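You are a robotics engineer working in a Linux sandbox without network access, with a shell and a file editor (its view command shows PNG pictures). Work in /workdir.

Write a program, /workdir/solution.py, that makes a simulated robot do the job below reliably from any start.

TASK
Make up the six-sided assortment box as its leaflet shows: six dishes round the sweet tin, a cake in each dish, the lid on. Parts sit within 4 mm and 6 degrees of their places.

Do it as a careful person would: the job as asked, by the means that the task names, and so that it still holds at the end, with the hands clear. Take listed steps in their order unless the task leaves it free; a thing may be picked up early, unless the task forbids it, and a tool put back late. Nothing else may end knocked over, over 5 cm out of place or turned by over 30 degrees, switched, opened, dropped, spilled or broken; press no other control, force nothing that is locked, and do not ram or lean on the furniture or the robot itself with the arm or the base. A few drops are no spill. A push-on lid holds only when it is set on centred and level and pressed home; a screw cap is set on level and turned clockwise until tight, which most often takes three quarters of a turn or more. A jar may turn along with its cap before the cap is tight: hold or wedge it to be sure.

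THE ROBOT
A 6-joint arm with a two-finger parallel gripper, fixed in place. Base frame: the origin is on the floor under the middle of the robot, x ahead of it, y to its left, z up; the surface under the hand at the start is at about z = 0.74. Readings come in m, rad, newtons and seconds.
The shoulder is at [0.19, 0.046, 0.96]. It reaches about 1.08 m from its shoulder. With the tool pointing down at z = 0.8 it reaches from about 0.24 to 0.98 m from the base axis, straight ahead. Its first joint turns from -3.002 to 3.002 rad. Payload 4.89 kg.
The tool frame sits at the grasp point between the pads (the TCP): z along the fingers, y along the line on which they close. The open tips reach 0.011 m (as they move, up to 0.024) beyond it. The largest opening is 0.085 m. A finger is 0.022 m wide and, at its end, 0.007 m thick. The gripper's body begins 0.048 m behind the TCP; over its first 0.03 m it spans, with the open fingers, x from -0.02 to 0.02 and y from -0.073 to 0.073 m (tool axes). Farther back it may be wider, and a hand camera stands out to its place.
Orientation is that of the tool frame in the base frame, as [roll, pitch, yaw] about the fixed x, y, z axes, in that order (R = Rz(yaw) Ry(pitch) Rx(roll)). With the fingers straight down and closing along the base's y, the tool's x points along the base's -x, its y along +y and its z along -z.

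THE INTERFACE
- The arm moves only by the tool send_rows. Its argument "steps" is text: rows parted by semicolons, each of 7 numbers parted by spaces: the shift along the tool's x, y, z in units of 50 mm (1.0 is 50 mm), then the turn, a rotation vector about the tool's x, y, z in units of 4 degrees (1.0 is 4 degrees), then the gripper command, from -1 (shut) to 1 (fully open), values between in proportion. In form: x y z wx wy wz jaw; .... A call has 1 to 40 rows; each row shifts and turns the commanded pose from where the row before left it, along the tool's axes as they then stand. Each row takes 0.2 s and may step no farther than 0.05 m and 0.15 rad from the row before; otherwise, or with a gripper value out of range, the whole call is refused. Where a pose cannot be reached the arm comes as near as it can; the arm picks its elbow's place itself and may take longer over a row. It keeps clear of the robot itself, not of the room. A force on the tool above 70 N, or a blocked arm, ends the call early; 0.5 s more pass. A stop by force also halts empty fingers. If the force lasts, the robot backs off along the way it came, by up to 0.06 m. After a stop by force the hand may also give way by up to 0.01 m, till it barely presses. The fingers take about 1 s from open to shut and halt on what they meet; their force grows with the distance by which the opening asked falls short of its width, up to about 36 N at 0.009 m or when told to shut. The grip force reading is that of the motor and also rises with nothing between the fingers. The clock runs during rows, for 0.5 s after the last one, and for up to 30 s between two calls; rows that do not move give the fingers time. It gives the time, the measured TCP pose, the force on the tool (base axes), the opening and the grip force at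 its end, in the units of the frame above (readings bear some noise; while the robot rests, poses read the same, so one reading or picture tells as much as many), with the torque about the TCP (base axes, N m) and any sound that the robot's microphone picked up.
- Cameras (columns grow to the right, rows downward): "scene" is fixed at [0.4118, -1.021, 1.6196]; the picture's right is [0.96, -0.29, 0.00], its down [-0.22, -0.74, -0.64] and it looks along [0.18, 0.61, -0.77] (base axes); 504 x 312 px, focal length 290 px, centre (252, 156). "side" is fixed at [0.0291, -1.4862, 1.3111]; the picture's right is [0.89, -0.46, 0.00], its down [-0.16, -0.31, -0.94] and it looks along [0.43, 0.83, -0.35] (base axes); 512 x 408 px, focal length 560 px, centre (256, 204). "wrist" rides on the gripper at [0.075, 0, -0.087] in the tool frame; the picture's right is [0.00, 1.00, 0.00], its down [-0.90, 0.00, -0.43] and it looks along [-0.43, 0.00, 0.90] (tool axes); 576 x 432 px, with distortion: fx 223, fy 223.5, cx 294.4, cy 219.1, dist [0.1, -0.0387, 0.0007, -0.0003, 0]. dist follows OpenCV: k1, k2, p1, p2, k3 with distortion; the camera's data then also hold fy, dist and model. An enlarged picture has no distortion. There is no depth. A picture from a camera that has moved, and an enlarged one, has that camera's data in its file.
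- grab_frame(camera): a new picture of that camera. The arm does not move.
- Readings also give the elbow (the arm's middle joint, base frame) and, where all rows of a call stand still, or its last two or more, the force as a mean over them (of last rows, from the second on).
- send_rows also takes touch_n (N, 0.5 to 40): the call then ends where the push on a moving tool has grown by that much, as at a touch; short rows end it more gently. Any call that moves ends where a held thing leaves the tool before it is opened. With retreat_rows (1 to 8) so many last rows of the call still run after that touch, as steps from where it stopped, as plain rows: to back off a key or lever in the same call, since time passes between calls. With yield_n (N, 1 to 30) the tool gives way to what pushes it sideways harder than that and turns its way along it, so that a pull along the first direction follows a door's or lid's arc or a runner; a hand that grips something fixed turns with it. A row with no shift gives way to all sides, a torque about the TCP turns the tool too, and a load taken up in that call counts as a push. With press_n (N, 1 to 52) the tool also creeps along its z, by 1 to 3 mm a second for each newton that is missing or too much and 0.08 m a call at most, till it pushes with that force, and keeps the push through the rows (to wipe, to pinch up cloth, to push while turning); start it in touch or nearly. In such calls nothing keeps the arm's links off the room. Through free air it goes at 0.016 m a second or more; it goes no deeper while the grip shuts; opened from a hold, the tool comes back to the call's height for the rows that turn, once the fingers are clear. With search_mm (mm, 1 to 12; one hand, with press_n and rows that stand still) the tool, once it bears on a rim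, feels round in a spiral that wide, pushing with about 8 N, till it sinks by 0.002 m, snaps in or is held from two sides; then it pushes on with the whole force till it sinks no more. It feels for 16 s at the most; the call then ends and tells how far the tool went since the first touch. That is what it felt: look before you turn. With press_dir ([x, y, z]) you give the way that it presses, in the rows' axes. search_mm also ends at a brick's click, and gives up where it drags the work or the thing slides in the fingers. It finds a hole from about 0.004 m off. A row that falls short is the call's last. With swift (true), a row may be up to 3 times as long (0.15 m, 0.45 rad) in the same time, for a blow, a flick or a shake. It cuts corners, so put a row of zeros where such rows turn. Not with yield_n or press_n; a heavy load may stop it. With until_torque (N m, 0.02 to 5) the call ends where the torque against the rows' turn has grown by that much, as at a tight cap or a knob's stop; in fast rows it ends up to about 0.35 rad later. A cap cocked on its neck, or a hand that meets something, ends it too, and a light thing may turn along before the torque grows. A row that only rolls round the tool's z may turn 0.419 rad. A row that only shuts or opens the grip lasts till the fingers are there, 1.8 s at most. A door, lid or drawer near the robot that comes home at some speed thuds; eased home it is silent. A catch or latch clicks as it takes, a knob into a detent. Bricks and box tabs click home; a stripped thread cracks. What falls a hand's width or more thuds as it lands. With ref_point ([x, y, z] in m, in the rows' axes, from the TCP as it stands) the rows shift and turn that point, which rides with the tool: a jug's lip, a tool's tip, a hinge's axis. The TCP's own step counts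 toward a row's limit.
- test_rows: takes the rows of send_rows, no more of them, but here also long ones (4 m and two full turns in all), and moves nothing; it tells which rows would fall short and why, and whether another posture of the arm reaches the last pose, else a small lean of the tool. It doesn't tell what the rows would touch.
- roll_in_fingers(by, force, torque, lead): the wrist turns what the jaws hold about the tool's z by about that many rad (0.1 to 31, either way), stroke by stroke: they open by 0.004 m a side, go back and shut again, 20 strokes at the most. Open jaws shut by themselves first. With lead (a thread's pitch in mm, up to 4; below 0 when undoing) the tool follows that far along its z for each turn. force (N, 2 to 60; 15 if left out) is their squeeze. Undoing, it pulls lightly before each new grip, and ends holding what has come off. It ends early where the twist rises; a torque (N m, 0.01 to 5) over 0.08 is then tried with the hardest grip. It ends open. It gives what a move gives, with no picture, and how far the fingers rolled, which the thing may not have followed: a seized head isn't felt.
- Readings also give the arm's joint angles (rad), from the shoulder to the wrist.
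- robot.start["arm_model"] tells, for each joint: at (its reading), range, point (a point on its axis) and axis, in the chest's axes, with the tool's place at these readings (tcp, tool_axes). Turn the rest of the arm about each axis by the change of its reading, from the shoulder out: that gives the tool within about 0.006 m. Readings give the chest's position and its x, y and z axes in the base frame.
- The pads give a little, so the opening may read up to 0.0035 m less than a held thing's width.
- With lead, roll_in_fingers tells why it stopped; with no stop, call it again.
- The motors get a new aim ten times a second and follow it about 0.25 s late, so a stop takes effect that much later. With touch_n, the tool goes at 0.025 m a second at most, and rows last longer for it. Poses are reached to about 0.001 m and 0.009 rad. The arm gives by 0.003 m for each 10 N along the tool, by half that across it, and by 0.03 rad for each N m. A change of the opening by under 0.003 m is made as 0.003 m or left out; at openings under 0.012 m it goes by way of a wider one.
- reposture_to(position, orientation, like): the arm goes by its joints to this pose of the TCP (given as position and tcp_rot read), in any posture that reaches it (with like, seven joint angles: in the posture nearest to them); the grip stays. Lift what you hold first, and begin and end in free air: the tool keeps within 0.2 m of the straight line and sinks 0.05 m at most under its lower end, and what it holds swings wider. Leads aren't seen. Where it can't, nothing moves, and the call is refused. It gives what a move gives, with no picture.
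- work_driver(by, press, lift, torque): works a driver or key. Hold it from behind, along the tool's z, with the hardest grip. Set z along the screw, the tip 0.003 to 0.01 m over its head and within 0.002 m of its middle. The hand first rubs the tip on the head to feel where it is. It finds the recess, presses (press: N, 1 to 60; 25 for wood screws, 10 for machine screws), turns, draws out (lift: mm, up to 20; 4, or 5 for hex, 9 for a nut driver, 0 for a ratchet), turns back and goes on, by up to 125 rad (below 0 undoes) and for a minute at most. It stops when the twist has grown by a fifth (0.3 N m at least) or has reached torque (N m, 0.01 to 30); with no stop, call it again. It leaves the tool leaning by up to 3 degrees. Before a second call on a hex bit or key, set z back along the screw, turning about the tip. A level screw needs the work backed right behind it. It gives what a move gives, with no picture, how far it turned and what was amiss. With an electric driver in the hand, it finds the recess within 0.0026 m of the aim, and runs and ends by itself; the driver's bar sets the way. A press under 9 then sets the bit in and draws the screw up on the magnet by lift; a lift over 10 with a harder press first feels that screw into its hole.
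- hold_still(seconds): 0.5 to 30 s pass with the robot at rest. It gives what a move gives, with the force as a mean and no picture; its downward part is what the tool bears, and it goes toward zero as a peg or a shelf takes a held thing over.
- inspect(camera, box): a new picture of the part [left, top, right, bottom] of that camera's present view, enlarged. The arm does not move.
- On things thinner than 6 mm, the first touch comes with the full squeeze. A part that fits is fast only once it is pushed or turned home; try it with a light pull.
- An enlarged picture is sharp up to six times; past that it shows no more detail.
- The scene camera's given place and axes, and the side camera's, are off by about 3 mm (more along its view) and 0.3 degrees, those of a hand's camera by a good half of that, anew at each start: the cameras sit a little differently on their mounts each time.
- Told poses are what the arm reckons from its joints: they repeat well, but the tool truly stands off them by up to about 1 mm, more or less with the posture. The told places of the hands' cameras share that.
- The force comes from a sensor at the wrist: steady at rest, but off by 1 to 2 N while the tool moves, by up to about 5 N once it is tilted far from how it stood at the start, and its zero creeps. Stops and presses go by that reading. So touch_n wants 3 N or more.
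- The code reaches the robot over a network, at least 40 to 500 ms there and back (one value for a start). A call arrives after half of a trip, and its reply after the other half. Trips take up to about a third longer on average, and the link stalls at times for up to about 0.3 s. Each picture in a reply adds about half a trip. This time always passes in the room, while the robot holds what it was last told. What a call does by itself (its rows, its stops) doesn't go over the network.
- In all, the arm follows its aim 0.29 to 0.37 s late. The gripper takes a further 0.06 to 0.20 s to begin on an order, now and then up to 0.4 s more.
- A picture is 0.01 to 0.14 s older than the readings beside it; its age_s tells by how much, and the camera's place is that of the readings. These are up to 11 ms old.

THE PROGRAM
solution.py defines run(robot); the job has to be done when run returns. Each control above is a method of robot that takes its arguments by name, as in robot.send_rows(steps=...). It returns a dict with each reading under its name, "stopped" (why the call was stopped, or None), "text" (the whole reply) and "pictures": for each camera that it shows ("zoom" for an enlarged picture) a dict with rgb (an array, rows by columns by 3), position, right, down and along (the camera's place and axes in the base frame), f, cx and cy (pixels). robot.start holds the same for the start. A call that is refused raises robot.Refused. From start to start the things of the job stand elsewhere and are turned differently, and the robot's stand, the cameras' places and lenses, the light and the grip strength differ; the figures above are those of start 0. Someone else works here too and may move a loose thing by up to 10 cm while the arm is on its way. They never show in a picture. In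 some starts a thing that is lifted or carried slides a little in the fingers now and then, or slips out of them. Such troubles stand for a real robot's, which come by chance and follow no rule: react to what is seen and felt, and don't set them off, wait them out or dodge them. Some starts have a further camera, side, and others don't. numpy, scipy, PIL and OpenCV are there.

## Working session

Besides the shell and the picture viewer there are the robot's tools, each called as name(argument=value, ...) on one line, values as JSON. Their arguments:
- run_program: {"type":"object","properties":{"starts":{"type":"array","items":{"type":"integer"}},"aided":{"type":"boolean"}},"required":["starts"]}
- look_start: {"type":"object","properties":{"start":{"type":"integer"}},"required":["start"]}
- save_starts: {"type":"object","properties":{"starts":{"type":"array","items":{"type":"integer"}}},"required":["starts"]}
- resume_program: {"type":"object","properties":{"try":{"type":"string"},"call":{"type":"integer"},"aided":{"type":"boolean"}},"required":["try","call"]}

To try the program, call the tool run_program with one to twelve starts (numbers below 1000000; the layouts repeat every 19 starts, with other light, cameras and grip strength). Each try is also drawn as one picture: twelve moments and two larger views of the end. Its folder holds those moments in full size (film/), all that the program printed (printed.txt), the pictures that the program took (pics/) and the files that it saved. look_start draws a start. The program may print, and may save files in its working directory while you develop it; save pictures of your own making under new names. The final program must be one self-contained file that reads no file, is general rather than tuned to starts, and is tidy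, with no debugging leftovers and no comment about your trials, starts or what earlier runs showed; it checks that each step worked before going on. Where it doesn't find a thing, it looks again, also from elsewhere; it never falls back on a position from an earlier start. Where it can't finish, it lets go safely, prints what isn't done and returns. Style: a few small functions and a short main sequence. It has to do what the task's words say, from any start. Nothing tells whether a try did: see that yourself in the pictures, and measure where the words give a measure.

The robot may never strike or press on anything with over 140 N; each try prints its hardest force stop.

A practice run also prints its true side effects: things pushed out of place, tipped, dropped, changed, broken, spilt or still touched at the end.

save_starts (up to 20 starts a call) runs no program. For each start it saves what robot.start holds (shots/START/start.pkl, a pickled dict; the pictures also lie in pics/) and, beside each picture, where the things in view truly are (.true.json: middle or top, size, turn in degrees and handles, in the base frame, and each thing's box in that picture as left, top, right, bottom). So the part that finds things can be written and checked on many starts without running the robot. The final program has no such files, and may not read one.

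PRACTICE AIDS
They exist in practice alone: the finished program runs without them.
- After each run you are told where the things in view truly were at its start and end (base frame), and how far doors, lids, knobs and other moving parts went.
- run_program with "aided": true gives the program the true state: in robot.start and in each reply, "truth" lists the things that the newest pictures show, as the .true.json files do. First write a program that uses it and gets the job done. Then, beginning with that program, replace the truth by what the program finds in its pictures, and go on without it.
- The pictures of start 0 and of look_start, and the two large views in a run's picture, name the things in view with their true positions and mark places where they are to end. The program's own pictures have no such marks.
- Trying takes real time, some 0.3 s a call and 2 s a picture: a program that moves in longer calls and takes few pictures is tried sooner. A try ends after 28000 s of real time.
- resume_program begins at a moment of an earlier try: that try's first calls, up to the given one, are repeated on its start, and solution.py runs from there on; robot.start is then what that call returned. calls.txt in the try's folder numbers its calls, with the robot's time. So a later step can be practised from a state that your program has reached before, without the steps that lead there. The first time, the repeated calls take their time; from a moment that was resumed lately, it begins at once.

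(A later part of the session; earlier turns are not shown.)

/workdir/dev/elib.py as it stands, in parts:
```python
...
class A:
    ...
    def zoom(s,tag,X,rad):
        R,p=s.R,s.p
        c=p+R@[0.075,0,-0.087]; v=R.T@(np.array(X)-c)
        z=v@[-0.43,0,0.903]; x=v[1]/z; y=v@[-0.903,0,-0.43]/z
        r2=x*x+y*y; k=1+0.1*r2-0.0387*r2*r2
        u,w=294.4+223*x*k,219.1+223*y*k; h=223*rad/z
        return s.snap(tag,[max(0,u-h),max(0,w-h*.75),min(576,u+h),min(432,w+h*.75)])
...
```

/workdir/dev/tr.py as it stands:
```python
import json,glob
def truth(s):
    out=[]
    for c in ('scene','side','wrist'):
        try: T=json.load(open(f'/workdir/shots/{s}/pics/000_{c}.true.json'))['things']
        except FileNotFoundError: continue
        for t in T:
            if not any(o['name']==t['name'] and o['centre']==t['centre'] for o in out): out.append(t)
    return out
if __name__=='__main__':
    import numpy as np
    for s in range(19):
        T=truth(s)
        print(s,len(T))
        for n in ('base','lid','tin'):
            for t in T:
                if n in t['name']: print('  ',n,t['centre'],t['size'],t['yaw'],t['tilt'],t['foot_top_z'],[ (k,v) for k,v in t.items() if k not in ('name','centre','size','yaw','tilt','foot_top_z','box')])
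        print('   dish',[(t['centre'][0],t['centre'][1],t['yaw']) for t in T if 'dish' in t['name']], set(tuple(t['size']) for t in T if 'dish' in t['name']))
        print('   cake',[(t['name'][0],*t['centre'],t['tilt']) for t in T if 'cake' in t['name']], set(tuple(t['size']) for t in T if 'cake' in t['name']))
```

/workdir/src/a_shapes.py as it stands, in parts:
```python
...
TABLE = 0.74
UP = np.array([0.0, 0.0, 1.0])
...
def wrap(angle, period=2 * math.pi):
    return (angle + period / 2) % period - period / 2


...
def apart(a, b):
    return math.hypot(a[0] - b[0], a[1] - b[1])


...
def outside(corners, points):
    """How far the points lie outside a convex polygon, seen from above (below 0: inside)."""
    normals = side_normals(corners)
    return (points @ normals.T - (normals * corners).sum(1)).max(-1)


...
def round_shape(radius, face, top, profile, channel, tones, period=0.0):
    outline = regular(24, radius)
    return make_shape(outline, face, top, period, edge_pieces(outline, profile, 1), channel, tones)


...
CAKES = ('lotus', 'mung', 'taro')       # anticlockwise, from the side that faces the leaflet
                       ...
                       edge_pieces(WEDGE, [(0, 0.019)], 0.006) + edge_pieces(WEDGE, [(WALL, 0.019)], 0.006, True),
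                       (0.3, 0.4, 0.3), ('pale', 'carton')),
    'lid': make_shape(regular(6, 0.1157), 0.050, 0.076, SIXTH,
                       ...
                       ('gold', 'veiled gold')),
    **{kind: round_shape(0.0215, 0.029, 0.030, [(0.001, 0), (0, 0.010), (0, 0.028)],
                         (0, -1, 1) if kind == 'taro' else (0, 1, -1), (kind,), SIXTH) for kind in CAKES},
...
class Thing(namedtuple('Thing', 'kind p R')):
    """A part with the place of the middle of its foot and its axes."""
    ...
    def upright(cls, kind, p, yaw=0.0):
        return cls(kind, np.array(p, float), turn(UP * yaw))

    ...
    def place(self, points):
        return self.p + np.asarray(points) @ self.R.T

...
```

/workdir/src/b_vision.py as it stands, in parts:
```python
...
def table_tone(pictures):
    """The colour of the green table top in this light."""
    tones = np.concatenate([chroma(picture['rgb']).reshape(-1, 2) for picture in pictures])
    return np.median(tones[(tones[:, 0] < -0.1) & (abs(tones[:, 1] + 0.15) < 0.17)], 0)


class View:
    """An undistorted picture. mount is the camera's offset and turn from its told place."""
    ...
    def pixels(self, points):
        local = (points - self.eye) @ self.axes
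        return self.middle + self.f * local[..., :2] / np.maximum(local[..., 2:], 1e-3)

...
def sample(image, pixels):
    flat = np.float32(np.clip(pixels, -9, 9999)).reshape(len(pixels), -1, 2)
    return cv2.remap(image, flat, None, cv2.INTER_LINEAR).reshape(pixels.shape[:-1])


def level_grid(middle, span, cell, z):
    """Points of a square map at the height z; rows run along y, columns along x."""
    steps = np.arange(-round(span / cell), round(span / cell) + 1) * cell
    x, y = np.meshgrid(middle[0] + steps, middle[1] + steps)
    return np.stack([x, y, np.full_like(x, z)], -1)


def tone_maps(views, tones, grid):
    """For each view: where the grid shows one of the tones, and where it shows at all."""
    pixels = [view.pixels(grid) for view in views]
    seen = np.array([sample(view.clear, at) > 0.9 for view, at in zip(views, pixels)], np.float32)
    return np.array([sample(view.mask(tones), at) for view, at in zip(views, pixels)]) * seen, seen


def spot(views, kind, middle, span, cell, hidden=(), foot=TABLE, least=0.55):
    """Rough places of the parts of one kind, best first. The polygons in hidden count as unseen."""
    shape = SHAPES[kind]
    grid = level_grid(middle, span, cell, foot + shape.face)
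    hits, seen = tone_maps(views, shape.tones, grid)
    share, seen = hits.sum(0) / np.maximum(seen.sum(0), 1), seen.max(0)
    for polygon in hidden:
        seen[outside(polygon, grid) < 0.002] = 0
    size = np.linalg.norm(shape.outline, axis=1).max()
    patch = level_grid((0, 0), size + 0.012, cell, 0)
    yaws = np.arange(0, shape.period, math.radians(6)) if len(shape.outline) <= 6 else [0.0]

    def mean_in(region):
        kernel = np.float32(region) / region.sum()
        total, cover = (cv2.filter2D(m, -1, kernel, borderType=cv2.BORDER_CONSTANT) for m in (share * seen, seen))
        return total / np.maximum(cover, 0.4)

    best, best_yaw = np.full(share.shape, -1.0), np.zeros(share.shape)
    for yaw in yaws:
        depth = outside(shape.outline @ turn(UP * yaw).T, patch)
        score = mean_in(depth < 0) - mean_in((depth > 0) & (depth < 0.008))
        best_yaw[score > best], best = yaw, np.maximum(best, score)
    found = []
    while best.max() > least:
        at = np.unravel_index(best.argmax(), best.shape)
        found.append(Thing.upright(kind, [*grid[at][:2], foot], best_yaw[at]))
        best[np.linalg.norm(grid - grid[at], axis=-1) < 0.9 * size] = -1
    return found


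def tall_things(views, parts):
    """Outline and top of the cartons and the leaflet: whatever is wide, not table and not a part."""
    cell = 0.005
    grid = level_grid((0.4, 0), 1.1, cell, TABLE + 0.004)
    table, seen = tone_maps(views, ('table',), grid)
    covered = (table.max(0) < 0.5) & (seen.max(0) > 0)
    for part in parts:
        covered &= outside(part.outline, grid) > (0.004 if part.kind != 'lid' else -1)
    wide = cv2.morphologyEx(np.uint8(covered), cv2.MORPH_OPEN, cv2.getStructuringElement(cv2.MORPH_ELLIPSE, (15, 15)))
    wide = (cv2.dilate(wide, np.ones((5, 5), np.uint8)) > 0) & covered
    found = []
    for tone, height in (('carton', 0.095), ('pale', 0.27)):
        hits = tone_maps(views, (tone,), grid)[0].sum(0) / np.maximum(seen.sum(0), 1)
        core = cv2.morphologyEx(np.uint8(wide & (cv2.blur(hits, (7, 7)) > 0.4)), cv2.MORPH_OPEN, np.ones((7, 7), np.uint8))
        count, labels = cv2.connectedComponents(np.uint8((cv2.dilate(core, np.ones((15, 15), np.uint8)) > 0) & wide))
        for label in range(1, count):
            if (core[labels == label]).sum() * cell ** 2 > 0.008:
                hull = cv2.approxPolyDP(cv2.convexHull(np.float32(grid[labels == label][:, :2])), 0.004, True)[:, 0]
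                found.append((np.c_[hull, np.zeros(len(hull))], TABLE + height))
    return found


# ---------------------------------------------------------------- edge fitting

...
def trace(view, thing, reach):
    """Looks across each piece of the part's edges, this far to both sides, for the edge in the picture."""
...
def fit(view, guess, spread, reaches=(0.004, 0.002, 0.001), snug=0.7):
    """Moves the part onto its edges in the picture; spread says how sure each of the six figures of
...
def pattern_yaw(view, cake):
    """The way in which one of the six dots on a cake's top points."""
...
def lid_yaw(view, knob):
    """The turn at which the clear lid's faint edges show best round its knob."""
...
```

```bash
cd /workdir && cat > dev/tg.py <<'E'
import sys,glob,pickle,time
sys.path.insert(0,'dev')
exec(open('src/a_shapes.py').read()+open('src/b_vision.py').read())
from tr import truth
np.set_printoptions(precision=1,suppress=True,linewidth=200)
M=pickle.load(open('dev/mounts.pkl','rb'))
want=sys.argv[1].split(',')
ims=[]
def draw(v,th,col,im):
    tr=trace(v,th,0.001)
    for z in ([th.shape.face]):
        cv2.polylines(im,[np.int32(v.pixels(th.place(th.shape.outline+UP*z))*16)],True,col,1,cv2.LINE_AA,4)
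    for p in tr.pixel: cv2.circle(im,tuple(np.int32(p)),1,(255,0,0),-1)
for f in sorted(glob.glob('runs/00[67]*/log.pkl')):
    L=pickle.load(open(f,'rb')); s=int(f.split('start')[1].split('/')[0]); T=truth(s)
    tone=table_tone([e['pic'] for e in L[:5]])
    for e in L[10:]:
        if e['tag'] not in want: continue
        t=e['truth']; v=View(e['pic'],tone,M[s][0]); kind=e['tag'] if e['tag']!='cake' else t['name'].split()[0]
        im=e['pic']['rgb'].copy()
        if kind=='lid':
            F=spot([v],'knob',t['centre'],0.1,0.001)
            if not F: print(s,'no knob'); continue
            k,q=fit(v,F[0],np.array([3,3,.01,.01,.01,.01])*1e-3)
            y=lid_yaw(v,k); th,q=fit(v,Thing.upright('lid',k.p,y),np.array([1,1,.01,.01,.01,30])*1e-3,(0.002,0.001))
            ty=t['yaw']+30
        else:
            F=spot([v],kind,t['centre'],0.13 if kind=='dish' else 0.06,0.002 if kind=='dish' else 0.001)
            F=sorted(F,key=lambda x:apart(x.p,t['centre']))
            if not F: print(s,kind,'not found'); ims.append(im); continue
            sp={'dish':[3,3,.01,.01,.01,60]}.get(kind,[3,3,.01,.01,.01,.01])
            if kind in CAKES: sp=[3,3,float(sys.argv[2]),.01,.01,.01]
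            th,q=fit(v,F[0],np.array(sp)*1e-3)
            ty=t['yaw']+(90 if kind=='dish' else 30)
            if kind in CAKES: th=Thing.upright(kind,th.p,pattern_yaw(v,th))
        per=th.shape.period or 1e-9
        print(s,kind,len(F),'rough',(F[0].p[:2]-t['centre'][:2])*1e3,'fit',(th.p-[*t['centre'][:2],t['foot_top_z'][0]])*1e3,'yaw %.1f'%math.degrees(wrap(th.yaw-math.radians(ty),per)),'q %.2f'%q,'tilt',t['tilt'],t['foot_top_z'])
        draw(v,th,(0,0,255),im); ims.append(im)
ims=[cv2.resize(i,(260,220)) for i in ims]
while len(ims)%6: ims.append(ims[0]*0)
cv2.imwrite('dev/z.png',np.vstack([np.hstack(ims[k:k+6]) for k in range(0,len(ims),6)])[...,::-1])
E
python dev/tg.py dish; python dev/tg.py tin,knob,lid;  python dev/tg.py cake 5
```

```text
0 dish 2 rough [0. 0.] fit [-0.2 -0.4 -0. ] yaw -0.3 q 1.00 tilt 0 [0.74, 0.759]
0 dish 3 rough [0. 0.] fit [-0.6 -0.3 -0. ] yaw -0.1 q 1.00 tilt 0 [0.74, 0.759]
1 dish 2 rough [0. 0.] fit [-0.7  0.8 -0. ] yaw -0.5 q 1.00 tilt 0 [0.74, 0.759]
1 dish 1 rough [0. 0.] fit [-0.8  1.  -0. ] yaw 0.3 q 1.00 tilt 0 [0.74, 0.759]
10 dish 1 rough [ 2. -2.] fit [ 0.7 -0.3 -0. ] yaw -0.7 q 1.00 tilt 0 [0.74, 0.759]
10 dish 2 rough [0. 0.] fit [ 1.1 -0.6 -0. ] yaw -0.4 q 0.98 tilt 0 [0.74, 0.759]
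11 dish 2 rough [0. 2.] fit [ 0.1  0.5 -0. ] yaw -0.1 q 1.00 tilt 0 [0.74, 0.759]
11 dish 1 rough [0. 0.] fit [ 0.1  0.4 -0. ] yaw 0.1 q 0.93 tilt 0 [0.74, 0.759]
13 dish 2 rough [0. 0.] fit [ 0.3  0.2 -0. ] yaw 0.3 q 1.00 tilt 0 [0.74, 0.759]
13 dish 2 rough [0. 0.] fit [-0.4 -0.4 -0. ] yaw 0.3 q 1.00 tilt 0 [0.74, 0.759]
16 dish 2 rough [ 0. -2.] fit [ 0.  -0.9  0. ] yaw 0.4 q 1.00 tilt 0 [0.74, 0.759]
16 dish 1 rough [ 2. -2.] fit [ 0.3 -0.5 -0. ] yaw -0.5 q 1.00 tilt 0 [0.74, 0.759]
18 dish 1 rough [ 0. -2.] fit [-0.2 -0.1 -0. ] yaw -0.1 q 1.00 tilt 0 [0.74, 0.759]
18 dish 2 rough [0. 0.] fit [ 0.3  0.4 -0. ] yaw -0.4 q 1.00 tilt 0 [0.74, 0.759]
3 dish 1 rough [0. 0.] fit [-0.2  0.5 -0. ] yaw -0.2 q 0.99 tilt 0 [0.74, 0.759]
3 dish 1 rough [0. 0.] fit [-0.2  0.3 -0. ] yaw -0.2 q 0.98 tilt 0 [0.74, 0.759]
6 dish 2 rough [2. 0.] fit [ 1.   0.4 -0. ] yaw -0.4 q 1.00 tilt 0 [0.74, 0.759]
6 dish 3 rough [0. 0.] fit [ 0.8 -0.1 -0. ] yaw -0.5 q 0.96 tilt 0 [0.74, 0.759]
7 dish 2 rough [0. 0.] fit [-0.6  0.6 -0. ] yaw 0.6 q 1.00 tilt 0 [0.74, 0.759]
7 dish 1 rough [0. 0.] fit [-0.3  0.3  0. ] yaw -0.1 q 0.94 tilt 0 [0.74, 0.759]
8 dish 2 rough [0. 0.] fit [-0.2  0.4 -0. ] yaw 0.1 q 1.00 tilt 0 [0.74, 0.759]
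8 dish 1 rough [0. 0.] fit [-0.2 -0.5 -0. ] yaw 0.2 q 1.00 tilt 0 [0.74, 0.759]
0 lid 1 rough [0. 0.] fit [ 0.4  0.9 -0. ] yaw 0.2 q 0.55 tilt 0 [0.74, 0.816]
0 knob 1 rough [0. 0.] fit [ 0.1 -0.1  0. ] yaw -0.0 q 1.00 tilt 0 [0.74, 0.816]
0 tin 1 rough [ 0. -2.] fit [ 0.5 -0.2 -0. ] yaw 0.0 q 0.62 tilt 0 [0.74, 0.784]
1 lid 1 rough [-1.  1.] fit [-1.9  0.3 -0. ] yaw -0.1 q 0.54 tilt 0 [0.74, 0.816]
1 knob 1 rough [-1.  1.] fit [-0.9  0.7  0. ] yaw -0.0 q 1.00 tilt 0 [0.74, 0.816]
1 tin 2 rough [-1. -1.] fit [-0.9  1.2 -0. ] yaw -0.0 q 0.58 tilt 0 [0.74, 0.784]
10 lid 1 rough [-1.  0.] fit [-1.3 -1.  -0. ] yaw -0.5 q 0.62 tilt 0 [0.74, 0.816]
10 knob 1 rough [-1. -1.] fit [-0.9 -0.6  0. ] yaw 0.0 q 1.00 tilt 0 [0.74, 0.816]
10 tin 1 rough [-1.  0.] fit [-1.1  0.1 -0. ] yaw 0.0 q 0.67 tilt 0 [0.74, 0.784]
11 lid 1 rough [0. 0.] fit [-0.3  1.4 -0. ] yaw -0.1 q 0.39 tilt 0 [0.74, 0.816]
11 knob 1 rough [0. 0.] fit [0.1 0.1 0. ] yaw -0.0 q 1.00 tilt 0 [0.74, 0.816]
11 tin 1 rough [0. 0.] fit [-0.2  0.1 -0. ] yaw -0.0 q 0.54 tilt 0 [0.74, 0.784]
13 lid 1 rough [0. 0.] fit [-0.4 -0.2 -0. ] yaw 0.4 q 0.50 tilt 0 [0.74, 0.816]
13 knob 1 rough [0. 0.] fit [0.1 0.1 0. ] yaw -0.0 q 1.00 tilt 0 [0.74, 0.816]
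13 tin 1 rough [0. 1.] fit [-0.1  1.1 -0. ] yaw -0.0 q 0.71 tilt 0 [0.74, 0.784]
16 lid 1 rough [0. 0.] fit [-0.1 -1.  -0. ] yaw 0.1 q 0.42 tilt 0 [0.74, 0.816]
16 knob 1 rough [0. 0.] fit [0.1 0.3 0. ] yaw -0.0 q 1.00 tilt 0 [0.74, 0.816]
16 tin 1 rough [1. 0.] fit [ 0.7  0.1 -0. ] yaw 0.0 q 0.62 tilt 0 [0.74, 0.784]
18 lid 1 rough [0. 0.] fit [ 0.4  1.2 -0. ] yaw 0.4 q 0.62 tilt 0 [0.74, 0.816]
18 knob 1 rough [0. 0.] fit [ 0.2 -0.1  0. ] yaw 0.0 q 1.00 tilt 0 [0.74, 0.816]
18 tin 1 rough [ 0. -1.] fit [ 0.1 -0.3 -0. ] yaw 0.0 q 0.58 tilt 0 [0.74, 0.784]
3 lid 1 rough [0. 0.] fit [-1.  -0.1 -0. ] yaw 0.0 q 0.47 tilt 0 [0.74, 0.816]
3 knob 1 rough [0. 0.] fit [ 0.1 -0.   0. ] yaw -0.0 q 1.00 tilt 0 [0.74, 0.816]
3 tin 1 rough [0. 0.] fit [-0.2 -0.1 -0. ] yaw -0.0 q 0.79 tilt 0 [0.74, 0.784]
6 lid 1 rough [0. 0.] fit [ 0.1 -1.3 -0. ] yaw 0.2 q 0.46 tilt 0 [0.74, 0.816]
6 knob 1 rough [0. 0.] fit [ 0.2 -0.1  0. ] yaw -0.0 q 1.00 tilt 0 [0.74, 0.816]
6 tin 1 rough [0. 0.] fit [ 0.3 -0.2 -0. ] yaw -0.0 q 0.62 tilt 0 [0.74, 0.784]
7 lid 1 rough [-1.  1.] fit [-1.4  0.6 -0. ] yaw -0.1 q 0.42 tilt 0 [0.74, 0.816]
7 knob 1 rough [-1.  1.] fit [-0.8  1.1  0. ] yaw 0.0 q 1.00 tilt 0 [0.74, 0.816]
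7 tin 1 rough [-1.  0.] fit [-1. -0. -0.] yaw 0.0 q 0.96 tilt 0 [0.74, 0.784]
8 lid 1 rough [0. 0.] fit [-0.9 -0.1 -0. ] yaw -0.1 q 0.54 tilt 0 [0.74, 0.816]
8 knob 1 rough [0. 0.] fit [-0.  -0.1  0. ] yaw -0.0 q 1.00 tilt 0 [0.74, 0.816]
8 tin 1 rough [0. 0.] fit [-0.4  0.1 -0. ] yaw -0.0 q 0.58 tilt 0 [0.74, 0.784]
0 lotus 1 rough [0. 0.] fit [-0.3 -0.2 -4.8] yaw -0.0 q 1.00 tilt 0 [0.74, 0.77]
0 mung 1 rough [ 0. -1.] fit [-0.3 -0.6 -3.9] yaw 0.0 q 1.00 tilt 0 [0.74, 0.77]
0 taro 1 rough [ 0. -1.] fit [ 0.2 -0.6 -3. ] yaw 1.0 q 0.92 tilt 0 [0.74, 0.77]
1 lotus 1 rough [-1.  0.] fit [-1.3  0.3 -4. ] yaw -0.0 q 1.00 tilt 0 [0.74, 0.77]
1 mung 1 rough [-1.  1.] fit [-1.2  0.7 -3.7] yaw -0.0 q 1.00 tilt 0 [0.74, 0.77]
1 taro 1 rough [-2.  1.] fit [-2.1  0.6  3. ] yaw 1.0 q 0.92 tilt 16 [0.738, 0.781]
10 lotus 1 rough [1. 0.] fit [ 0.7 -0.3 -4.2] yaw -0.0 q 1.00 tilt 0 [0.74, 0.77]
10 mung 1 rough [-1. -1.] fit [-1.  -0.7 -4.3] yaw -1.0 q 1.00 tilt 0 [0.74, 0.77]
10 taro 1 rough [0. 0.] fit [ 0.   0.1 -3.7] yaw 0.0 q 0.88 tilt 0 [0.74, 0.77]
11 lotus 1 rough [ 0. -1.] fit [ 0.4 -0.7 -4.1] yaw 0.0 q 1.00 tilt 0 [0.74, 0.77]
11 mung 2 rough [0. 0.] fit [-0.1  0.4 -3.4] yaw 0.0 q 1.00 tilt 0 [0.74, 0.77]
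11 taro 1 rough [0. 0.] fit [-0.2  0.2 -3.8] yaw 1.0 q 1.00 tilt 0 [0.74, 0.77]
13 lotus 1 rough [1. 0.] fit [ 0.4 -0.1 -4.1] yaw 0.0 q 1.00 tilt 0 [0.74, 0.77]
13 mung 1 rough [ 0. -1.] fit [ 0.4 -0.8 -4.2] yaw -0.0 q 1.00 tilt 0 [0.74, 0.77]
13 taro 1 rough [0. 0.] fit [ 0.3  0.1 -6. ] yaw -0.0 q 1.00 tilt 0 [0.746, 0.776]
16 lotus 1 rough [-1.  0.] fit [-1.  -0.4  7. ] yaw -3.0 q 0.88 tilt 17 [0.737, 0.783]
16 mung 1 rough [1. 0.] fit [ 0.7 -0.4 -3.6] yaw 0.0 q 1.00 tilt 0 [0.74, 0.77]
16 taro 1 rough [-1.  0.] fit [-0.8  0.1  2.3] yaw -0.0 q 0.92 tilt 13 [0.737, 0.781]
18 lotus 1 rough [0. 0.] fit [-0.2 -0.3 -5.9] yaw 0.0 q 1.00 tilt 0 [0.746, 0.776]
18 mung 1 rough [-2.  0.] fit [-1.  -0.1  7.7] yaw -26.0 q 0.92 tilt 18 [0.737, 0.784]
18 taro 1 rough [0. 0.] fit [-0.1  0.3 -3.6] yaw 1.0 q 1.00 tilt 0 [0.74, 0.77]
3 lotus 1 rough [0. 0.] fit [ 0.1  0.1 -5.4] yaw -0.0 q 1.00 tilt 0 [0.746, 0.776]
3 mung 1 rough [0. 0.] fit [-0.2  0.  -5.9] yaw -0.0 q 1.00 tilt 0 [0.746, 0.776]
3 taro 1 rough [0. 0.] fit [ 0.  -0.1 -6. ] yaw 0.0 q 1.00 tilt 0 [0.746, 0.776]
6 lotus 1 rough [0. 0.] fit [ 0.2 -0.1 -5.2] yaw 0.0 q 1.00 tilt 0 [0.746, 0.776]
6 mung 1 rough [-1.  0.] fit [-0.1 -0.   2.1] yaw -2.0 q 0.96 tilt 11 [0.739, 0.779]
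6 taro 1 rough [0. 0.] fit [ 0.2 -0.4 -3.6] yaw 0.0 q 1.00 tilt 0 [0.74, 0.77]
7 lotus 1 rough [-1. -1.] fit [-1.1 -0.8 -4.3] yaw 0.0 q 1.00 tilt 0 [0.74, 0.77]
7 mung 1 rough [-1.  1.] fit [-0.6  0.8 -3.9] yaw -0.0 q 1.00 tilt 0 [0.74, 0.77]
7 taro 1 rough [-1.  0.] fit [-1.3 -0.5 -3.7] yaw 2.0 q 1.00 tilt 0 [0.74, 0.77]
8 lotus 1 rough [0. 0.] fit [-0.5  0.3 -4.1] yaw 0.0 q 1.00 tilt 0 [0.74, 0.77]
8 mung 1 rough [0. 0.] fit [-0.3  0.2 -3.7] yaw -0.0 q 1.00 tilt 0 [0.74, 0.77]
8 taro 1 rough [-2.  0.] fit [-2.3  0.3  3.6] yaw -1.0 q 0.75 tilt 17 [0.737, 0.784]
```

```bash
cd /workdir && ls runs runs/001*/ runs/001*/pics runs/002*/pics runs/003*/pics dev | head -120
```

```text
dev:
col.py
collect.py
collect_lib.py
dims.py
dims2.py
dims3.py
elib.py
he4_0.5.npy
he4_0.npy
m0.png
m1.png
m2.png
m3.png
m4.png
mont.py
mounts.pkl
show.py
tf.py
tg.py
tr.py
tv.py
z.png
z2.png

runs:
002_start4
003_start4
004_start4
005_start4
006_start0
007_start1
007_start10
007_start11
007_start13
007_start16
007_start18
007_start3
007_start6
007_start7
007_start8

runs/002_start4/pics:
000_scene.json
000_scene.png
000_side.json
000_side.png
000_wrist.json
000_wrist.png
001_zoom.json
001_zoom.png
002_zoom.json
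002_zoom.png
003_zoom.json
003_zoom.png
004_zoom.json
004_zoom.png
005_zoom.json
005_zoom.png
006_zoom.json
006_zoom.png
007_zoom.json
007_zoom.png
008_zoom.json
008_zoom.png
009_zoom.json
009_zoom.png
010_zoom.json
010_zoom.png
011_zoom.json
011_zoom.png

runs/003_start4/pics:
000_scene.json
000_scene.png
000_side.json
000_side.png
000_wrist.json
000_wrist.pngls: cannot access 'runs/001*/': No such file or directory
ls: cannot access 'runs/001*/pics': No such file or directory
```

```bash
cd /workdir && python - <<'E'
import cv2,glob,numpy as np
fs=sorted(glob.glob('runs/002_start4/pics/*zoom.png'))
ims=[cv2.resize(cv2.imread(f),(400,300)) for f in fs]
while len(ims)%4: ims.append(ims[0]*0)
cv2.imwrite('dev/z.png',np.vstack([np.hstack(ims[k:k+4]) for k in range(0,len(ims),4)]))
E
```

```text
(no output)
```

View /workdir/dev/z.png

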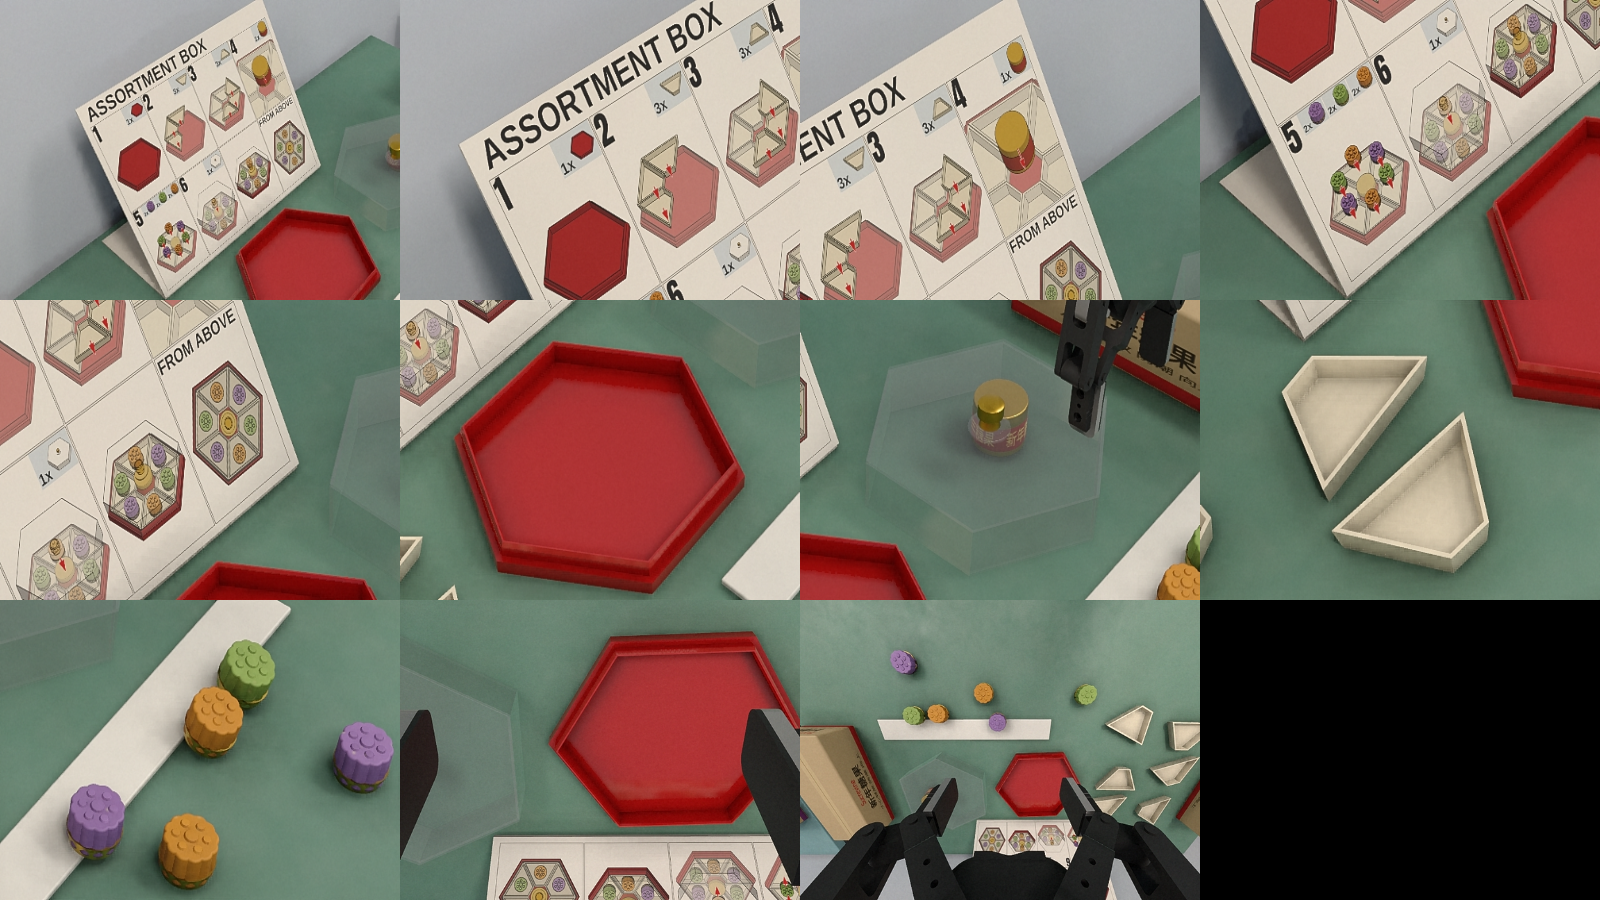

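```bash
cd /workdir && python - <<'E'
import re
s=open('src/b_vision.py').read()
a=s.index('def tall_things'); b=s.index('# ---------------------------------------------------------------- edge fitting')
new='''def opened(mask, size):
    disc = cv2.getStructuringElement(cv2.MORPH_ELLIPSE, (size, size))
    return cv2.morphologyEx(np.uint8(mask), cv2.MORPH_OPEN, disc) > 0


def grown(mask, size):
    return cv2.dilate(np.uint8(mask), cv2.getStructuringElement(cv2.MORPH_ELLIPSE, (size, size))) > 0


def hull(points):
    corners = cv2.approxPolyDP(cv2.convexHull(np.float32(points[:, :2])), 0.003, True)[:, 0]
    return np.c_[corners, np.zeros(len(corners))]


class TableMap:
    """Where the table is bare, and the outlines and tops of the cartons and the leaflet on it."""
    CELL = 0.005

    def __init__(self, views):
        self.grid = level_grid((0.4, 0), 1.1, self.CELL, TABLE + 0.004)
        table, seen = tone_maps(views, ('table',), self.grid)
        self.bare = table.max(0) > 0.5
        self.outline = hull(self.grid[opened(table.sum(0) > 0.7 * seen.sum(0), 13)])
        edge = outside(self.outline, self.grid)
        covered = ~self.bare & (seen.max(0) > 0) & (edge < 0.06)
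        covered &= ~grown(opened(tone_maps(views, ('red',), self.grid)[0].sum(0) > 0.6 * seen.sum(0), 25), 11)
        wide = grown(opened(covered, 17), 7) & covered
        self.tall = []
        for tone, height in (('carton', 0.095), ('pale', 0.27)):
            share = tone_maps(views, (tone,), self.grid)[0].sum(0) / np.maximum(seen.sum(0), 1)
            core = opened(wide & (cv2.blur(share, (7, 7)) > 0.4), 7) & (edge < 0)
            count, labels = cv2.connectedComponents(np.uint8(grown(core, 21) & wide))
            self.tall += [(hull(self.grid[labels == label]), TABLE + height) for label in range(1, count)
                          if core[labels == label].sum() * self.CELL ** 2 > 0.01]

    def open_at(self, p):
        return outside(self.outline, p) < 0 and all(outside(polygon, p) > 0 for polygon, _ in self.tall)


'''
open('src/b_vision.py','w').write(s[:a]+new+s[b:])
s=open('src/a_shapes.py').read()
s=s.replace("round_shape(0.0215, 0.029, 0.030,","round_shape(0.021, 0.029, 0.030,")
open('src/a_shapes.py','w').write(s)
E
cat > dev/tv.py <<'E'
import sys,glob,pickle,time
sys.path.insert(0,'dev')
exec(open('src/a_shapes.py').read()+open('src/b_vision.py').read())
from tr import truth
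np.set_printoptions(precision=1,suppress=True,linewidth=200)
KN={'base':'base','dish':'dish','tin':'tin','knob':'lid','lotus':'lotus','mung':'mung','taro':'taro'}
M=pickle.load(open('dev/mounts.pkl','rb'))
maps=[]
for f in sorted(glob.glob('runs/00[67]*/log.pkl')):
    L=pickle.load(open(f,'rb')); s=int(f.split('start')[1].split('/')[0]); T=truth(s)
    t0=time.time()
    tone=table_tone([e['pic'] for e in L[:5]]); V=[View(e['pic'],tone,M[s][0]) for e in L[:5]]
    tm=TableMap(V)
    parts=[]; msg=''
    for k,n in KN.items():
        F=spot(V,k,tm.outline.mean(0),0.75,0.004 if k in('base','dish') else 0.003,least={'knob':0.15,'tin':.4}.get(k,.55)); tt=[t for t in T if n in t['name']]
        F=[x for x in F if tm.open_at(x.p)]
        e=[min(apart(x.p,t['centre']) for t in tt)*1e3 for x in F]
        msg+=f' {k} {len(F)}/{len(tt)} {np.round(e).astype(int).tolist()}'
        parts+=[x for x,d in zip(F,e) if d<25]
    print(s,msg,round(time.time()-t0,1))
    g=level_grid((0.55,0),0.95,0.005,TABLE); im=np.zeros(g.shape); w=np.zeros(g.shape[:2])
    for v in V:
        px=np.float32(np.clip(v.pixels(g),-9,9999)); c=sample(v.clear,px); im+=cv2.remap(v.rgb,px,None,1)*c[...,None]; w+=c
    im=np.uint8(im/np.maximum(w,1e-3)[...,None]); P=lambda o:np.int32((o[:,:2]-g[0,0,:2])/0.005)
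    for x in parts: cv2.polylines(im,[P(x.outline)],True,(0,0,255))
    cv2.polylines(im,[P(tm.outline)],True,(0,255,0))
    for o,h in tm.tall: cv2.polylines(im,[P(o)],True,(255,255,0) if h<0.9 else (255,0,255))
    maps.append(im[::-1,80:350])
maps.append(maps[0]*0)
cv2.imwrite('dev/z.png',np.vstack([np.hstack(maps[:6]),np.hstack(maps[6:12])])[...,::-1])
E
python dev/tv.py
```

```text
0  base 1/1 [2] dish 6/6 [4, 2, 2, 2, 4, 4] tin 1/1 [5] knob 5/1 [5, 8, 17, 17, 10] lotus 2/2 [1, 1] mung 2/2 [2, 10] taro 2/2 [2, 2] 2.4
1  base 1/1 [4] dish 8/6 [1, 1, 3, 2, 1, 16, 633, 516] tin 1/1 [4] knob 2/1 [2, 10] lotus 2/2 [2, 1] mung 2/2 [2, 2] taro 2/2 [1, 1] 2.3
10  base 1/1 [3] dish 7/6 [3, 2, 3, 2, 2, 13, 630] tin 1/1 [2] knob 10/1 [2, 181, 169, 157, 160, 169, 10, 178, 190, 11] lotus 2/2 [5, 6] mung 2/2 [2, 1] taro 2/2 [4, 2] 2.3
11  base 1/1 [4] dish 8/6 [0, 1, 0, 2, 1, 1, 619, 483] tin 1/1 [4] knob 3/1 [6, 7, 18] lotus 2/2 [2, 2] mung 2/2 [2, 1] taro 2/2 [1, 1] 2.3
13  base 1/1 [1] dish 6/6 [2, 1, 1, 1, 0, 0] tin 1/1 [2] knob 9/1 [5, 137, 166, 148, 146, 162, 158, 134, 9] lotus 2/2 [4, 5] mung 2/2 [3, 3] taro 2/2 [3, 7] 2.3
16  base 1/1 [2] dish 8/6 [1, 1, 3, 9, 11, 4, 618, 494] tin 1/1 [4] knob 2/1 [5, 7] lotus 2/2 [1, 3] mung 2/2 [1, 2] taro 2/2 [2, 2] 2.3
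18  base 1/1 [0] dish 8/6 [3, 4, 0, 2, 3, 3, 239, 570] tin 0/1 [] knob 4/1 [4, 17, 9, 15] lotus 2/2 [1, 2] mung 2/2 [2, 14] taro 2/2 [2, 2] 2.3
3  base 1/1 [1] dish 9/6 [8, 9, 519, 11, 3, 13, 199, 247, 391] tin 1/1 [4] knob 10/1 [3, 285, 309, 10, 297, 290, 304, 277, 11, 302] lotus 2/2 [4, 3] mung 2/2 [1, 1] taro 2/2 [1, 3] 2.4
6  base 1/1 [2] dish 7/6 [1, 2, 3, 3, 5, 1, 505] tin 1/1 [6] knob 10/1 [5, 185, 186, 8, 173, 161, 161, 183, 164, 159] lotus 2/2 [6, 1] mung 2/2 [1, 3] taro 2/2 [2, 3] 2.5
7  base 1/1 [2] dish 7/6 [0, 3, 2, 3, 0, 4, 235] tin 1/1 [6] knob 8/1 [3, 302, 314, 302, 327, 10, 296, 292] lotus 2/2 [1, 2] mung 2/2 [3, 3] taro 2/2 [6, 3] 2.3
8  base 1/1 [2] dish 8/6 [1, 4, 4, 2, 2, 2, 147, 503] tin 1/1 [4] knob 3/1 [4, 9, 11] lotus 2/2 [2, 4] mung 2/2 [4, 2] taro 2/2 [3, 2] 2.3
```

View /workdir/dev/z.png

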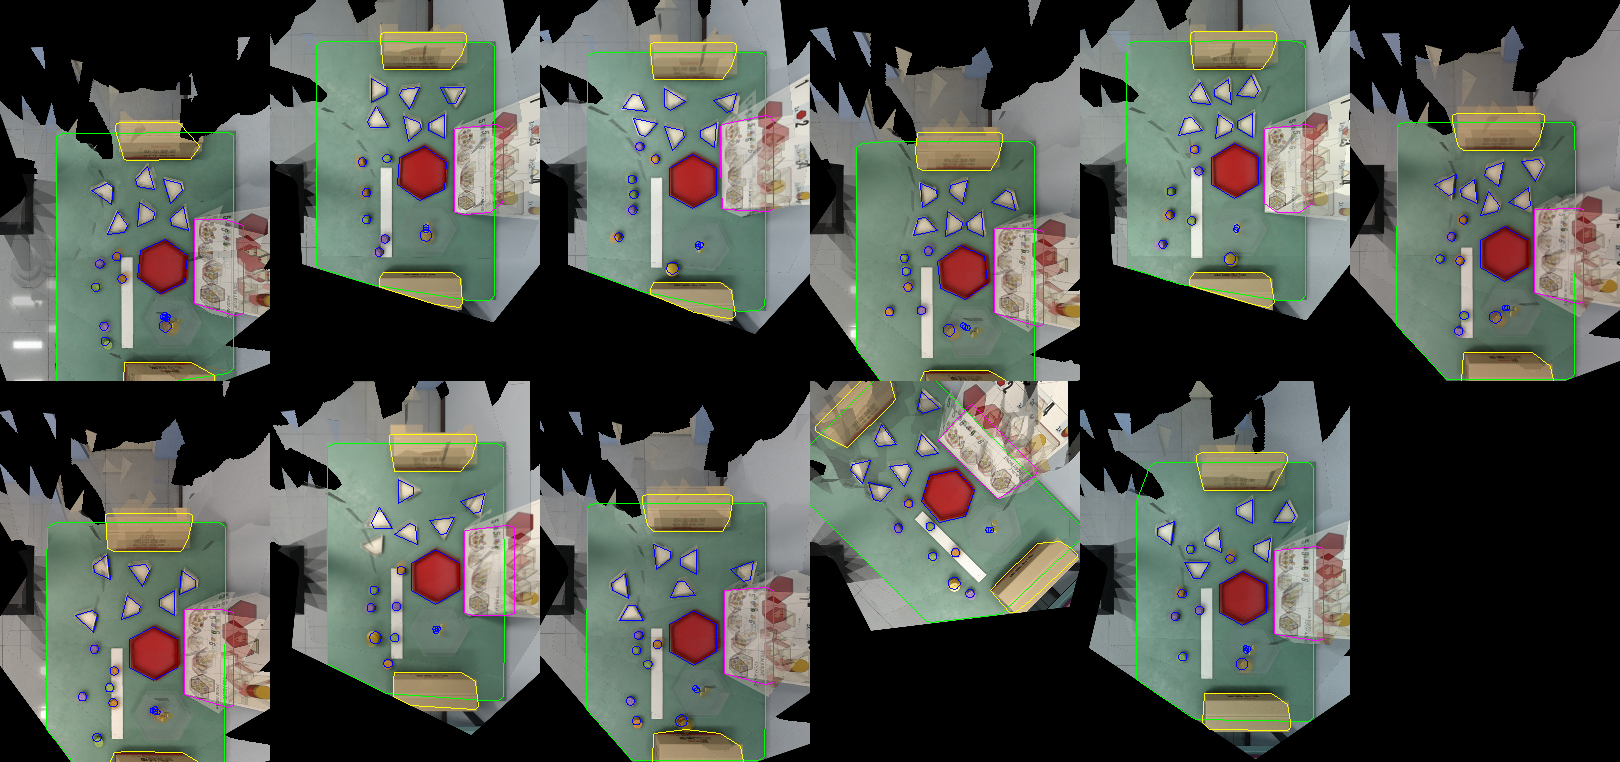

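```bash
cd /workdir && cat > dev/tw.py <<'E'
import sys,glob,pickle,time
sys.path.insert(0,'dev')
src=open('src/a_shapes.py').read()+open('src/b_vision.py').read()
src=src.replace("best[np.linalg.norm(grid - grid[at]","SC.append(best[at]); best[np.linalg.norm(grid - grid[at]")
src=src.replace("('pale', 'carton')),","('pale', 'carton', 'grey')),").replace("- mean_in((depth > 0) & (depth < 0.008))","- W*mean_in((depth > 0) & (depth < B))")
W=float(sys.argv[1]); B=float(sys.argv[2]); SC=[]
exec(src)
from tr import truth
M=pickle.load(open('dev/mounts.pkl','rb'))
ims=[]
for f in sorted(glob.glob('runs/00[67]*/log.pkl')):
    L=pickle.load(open(f,'rb')); s=int(f.split('start')[1].split('/')[0]); T=truth(s)
    tone=table_tone([e['pic'] for e in L[:5]]); V=[View(e['pic'],tone,M[s][0]) for e in L[:5]]
    tm=TableMap(V); SC.clear()
    F=spot(V,'dish',tm.outline.mean(0),0.75,0.004,least=.35); tt=[t for t in T if 'dish' in t['name']]
    print(s,' '.join('%.2f:%d'%(c,min(apart(x.p,t['centre']) for t in tt)*1e3) for x,c in zip(F,SC) if tm.open_at(x.p))[:120])
    if s in (3,16): 
        ims.append(np.vstack([L[3]['pic']['rgb'],cv2.applyColorMap(np.uint8(V[3].tone*25),cv2.COLORMAP_JET)]))
cv2.imwrite('dev/z.png',np.hstack(ims)[...,::-1])
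E
python dev/tw.py 1 0.008; python dev/tw.py 1 0.016
```

```text
0 0.72:4 0.71:1 0.70:1 0.68:1 0.68:4 0.65:4 0.54:572 0.54:213 0.49:529 0.49:320 0.43:504 0.42:412 0.36:307
1 0.76:0 0.74:1 0.70:3 0.69:2 0.68:1 0.63:16 0.58:632 0.55:520 0.55:275 0.49:417 0.48:353
10 0.72:2 0.72:2 0.68:3 0.66:2 0.64:2 0.58:12 0.57:630 0.55:262 0.50:468 0.49:555 0.49:402 0.48:335
11 0.76:0 0.72:1 0.72:0 0.69:2 0.69:1 0.68:1 0.56:614 0.54:478 0.53:246 0.51:370 0.47:546
13 0.78:2 0.78:1 0.75:0 0.75:0 0.74:0 0.72:0 0.55:624 0.54:296 0.53:528 0.53:420
16 0.68:0 0.67:0 0.65:2 0.64:8 0.62:10 0.61:3 0.58:617 0.55:494 0.52:274 0.50:345 0.47:420
18 0.72:2 0.71:3 0.70:0 0.68:2 0.68:2 0.66:3 0.59:238 0.56:570 0.54:496 0.53:531 0.52:334 0.48:396
3 0.64:8 0.64:8 0.63:518 0.63:11 0.62:13 0.61:3 0.60:9 0.58:199 0.56:257 0.56:376 0.38:433
6 0.73:1 0.72:2 0.67:0 0.67:3 0.65:5 0.64:1 0.55:505 0.54:253 0.53:172 0.48:322 0.47:401 0.46:348
7 0.76:0 0.67:3 0.67:2 0.66:2 0.63:0 0.60:3 0.56:620 0.55:238 0.55:547 0.55:417 0.52:256 0.48:351
8 0.72:0 0.70:3 0.70:3 0.69:1 0.68:1 0.64:1 0.56:502 0.55:147 0.50:247 0.47:336 0.47:403
0 0.87:4 0.86:1 0.85:2 0.83:2 0.82:2 0.80:0 0.59:564 0.58:213 0.52:324 0.49:529 0.47:420 0.46:500 0.36:300
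1 0.88:0 0.88:1 0.86:3 0.84:2 0.82:1 0.77:6 0.60:628 0.59:279 0.58:516 0.52:379 0.51:443
10 0.87:2 0.87:2 0.85:3 0.81:3 0.79:2 0.70:11 0.60:622 0.59:277 0.53:461 0.53:543 0.52:395
11 0.87:0 0.87:0 0.87:1 0.84:1 0.84:1 0.82:2 0.60:610 0.57:254 0.57:478 0.56:370 0.48:543
13 0.89:2 0.87:0 0.87:1 0.86:0 0.86:0 0.85:0 0.60:617 0.58:300 0.56:528 0.56:420
16 0.85:0 0.83:3 0.81:2 0.79:0 0.78:2 0.78:0 0.60:617 0.59:490 0.54:345 0.53:276 0.51:420
18 0.87:2 0.85:2 0.84:2 0.83:0 0.83:1 0.83:3 0.64:235 0.60:562 0.58:496 0.55:532 0.53:334 0.49:396
3 0.81:1 0.79:0 0.78:1 0.77:2 0.77:0 0.71:4 0.68:518 0.62:205 0.62:383 0.58:254
6 0.87:1 0.85:2 0.84:3 0.82:1 0.81:3 0.73:2 0.59:498 0.57:253 0.53:172 0.52:322 0.50:388 0.46:348
7 0.87:0 0.78:3 0.78:2 0.77:2 0.75:0 0.67:2 0.63:238 0.58:620 0.57:547 0.56:372 0.52:252 0.48:433
8 0.87:0 0.85:1 0.85:2 0.84:1 0.83:1 0.81:1 0.60:494 0.59:153 0.53:250 0.51:403 0.51:328
```

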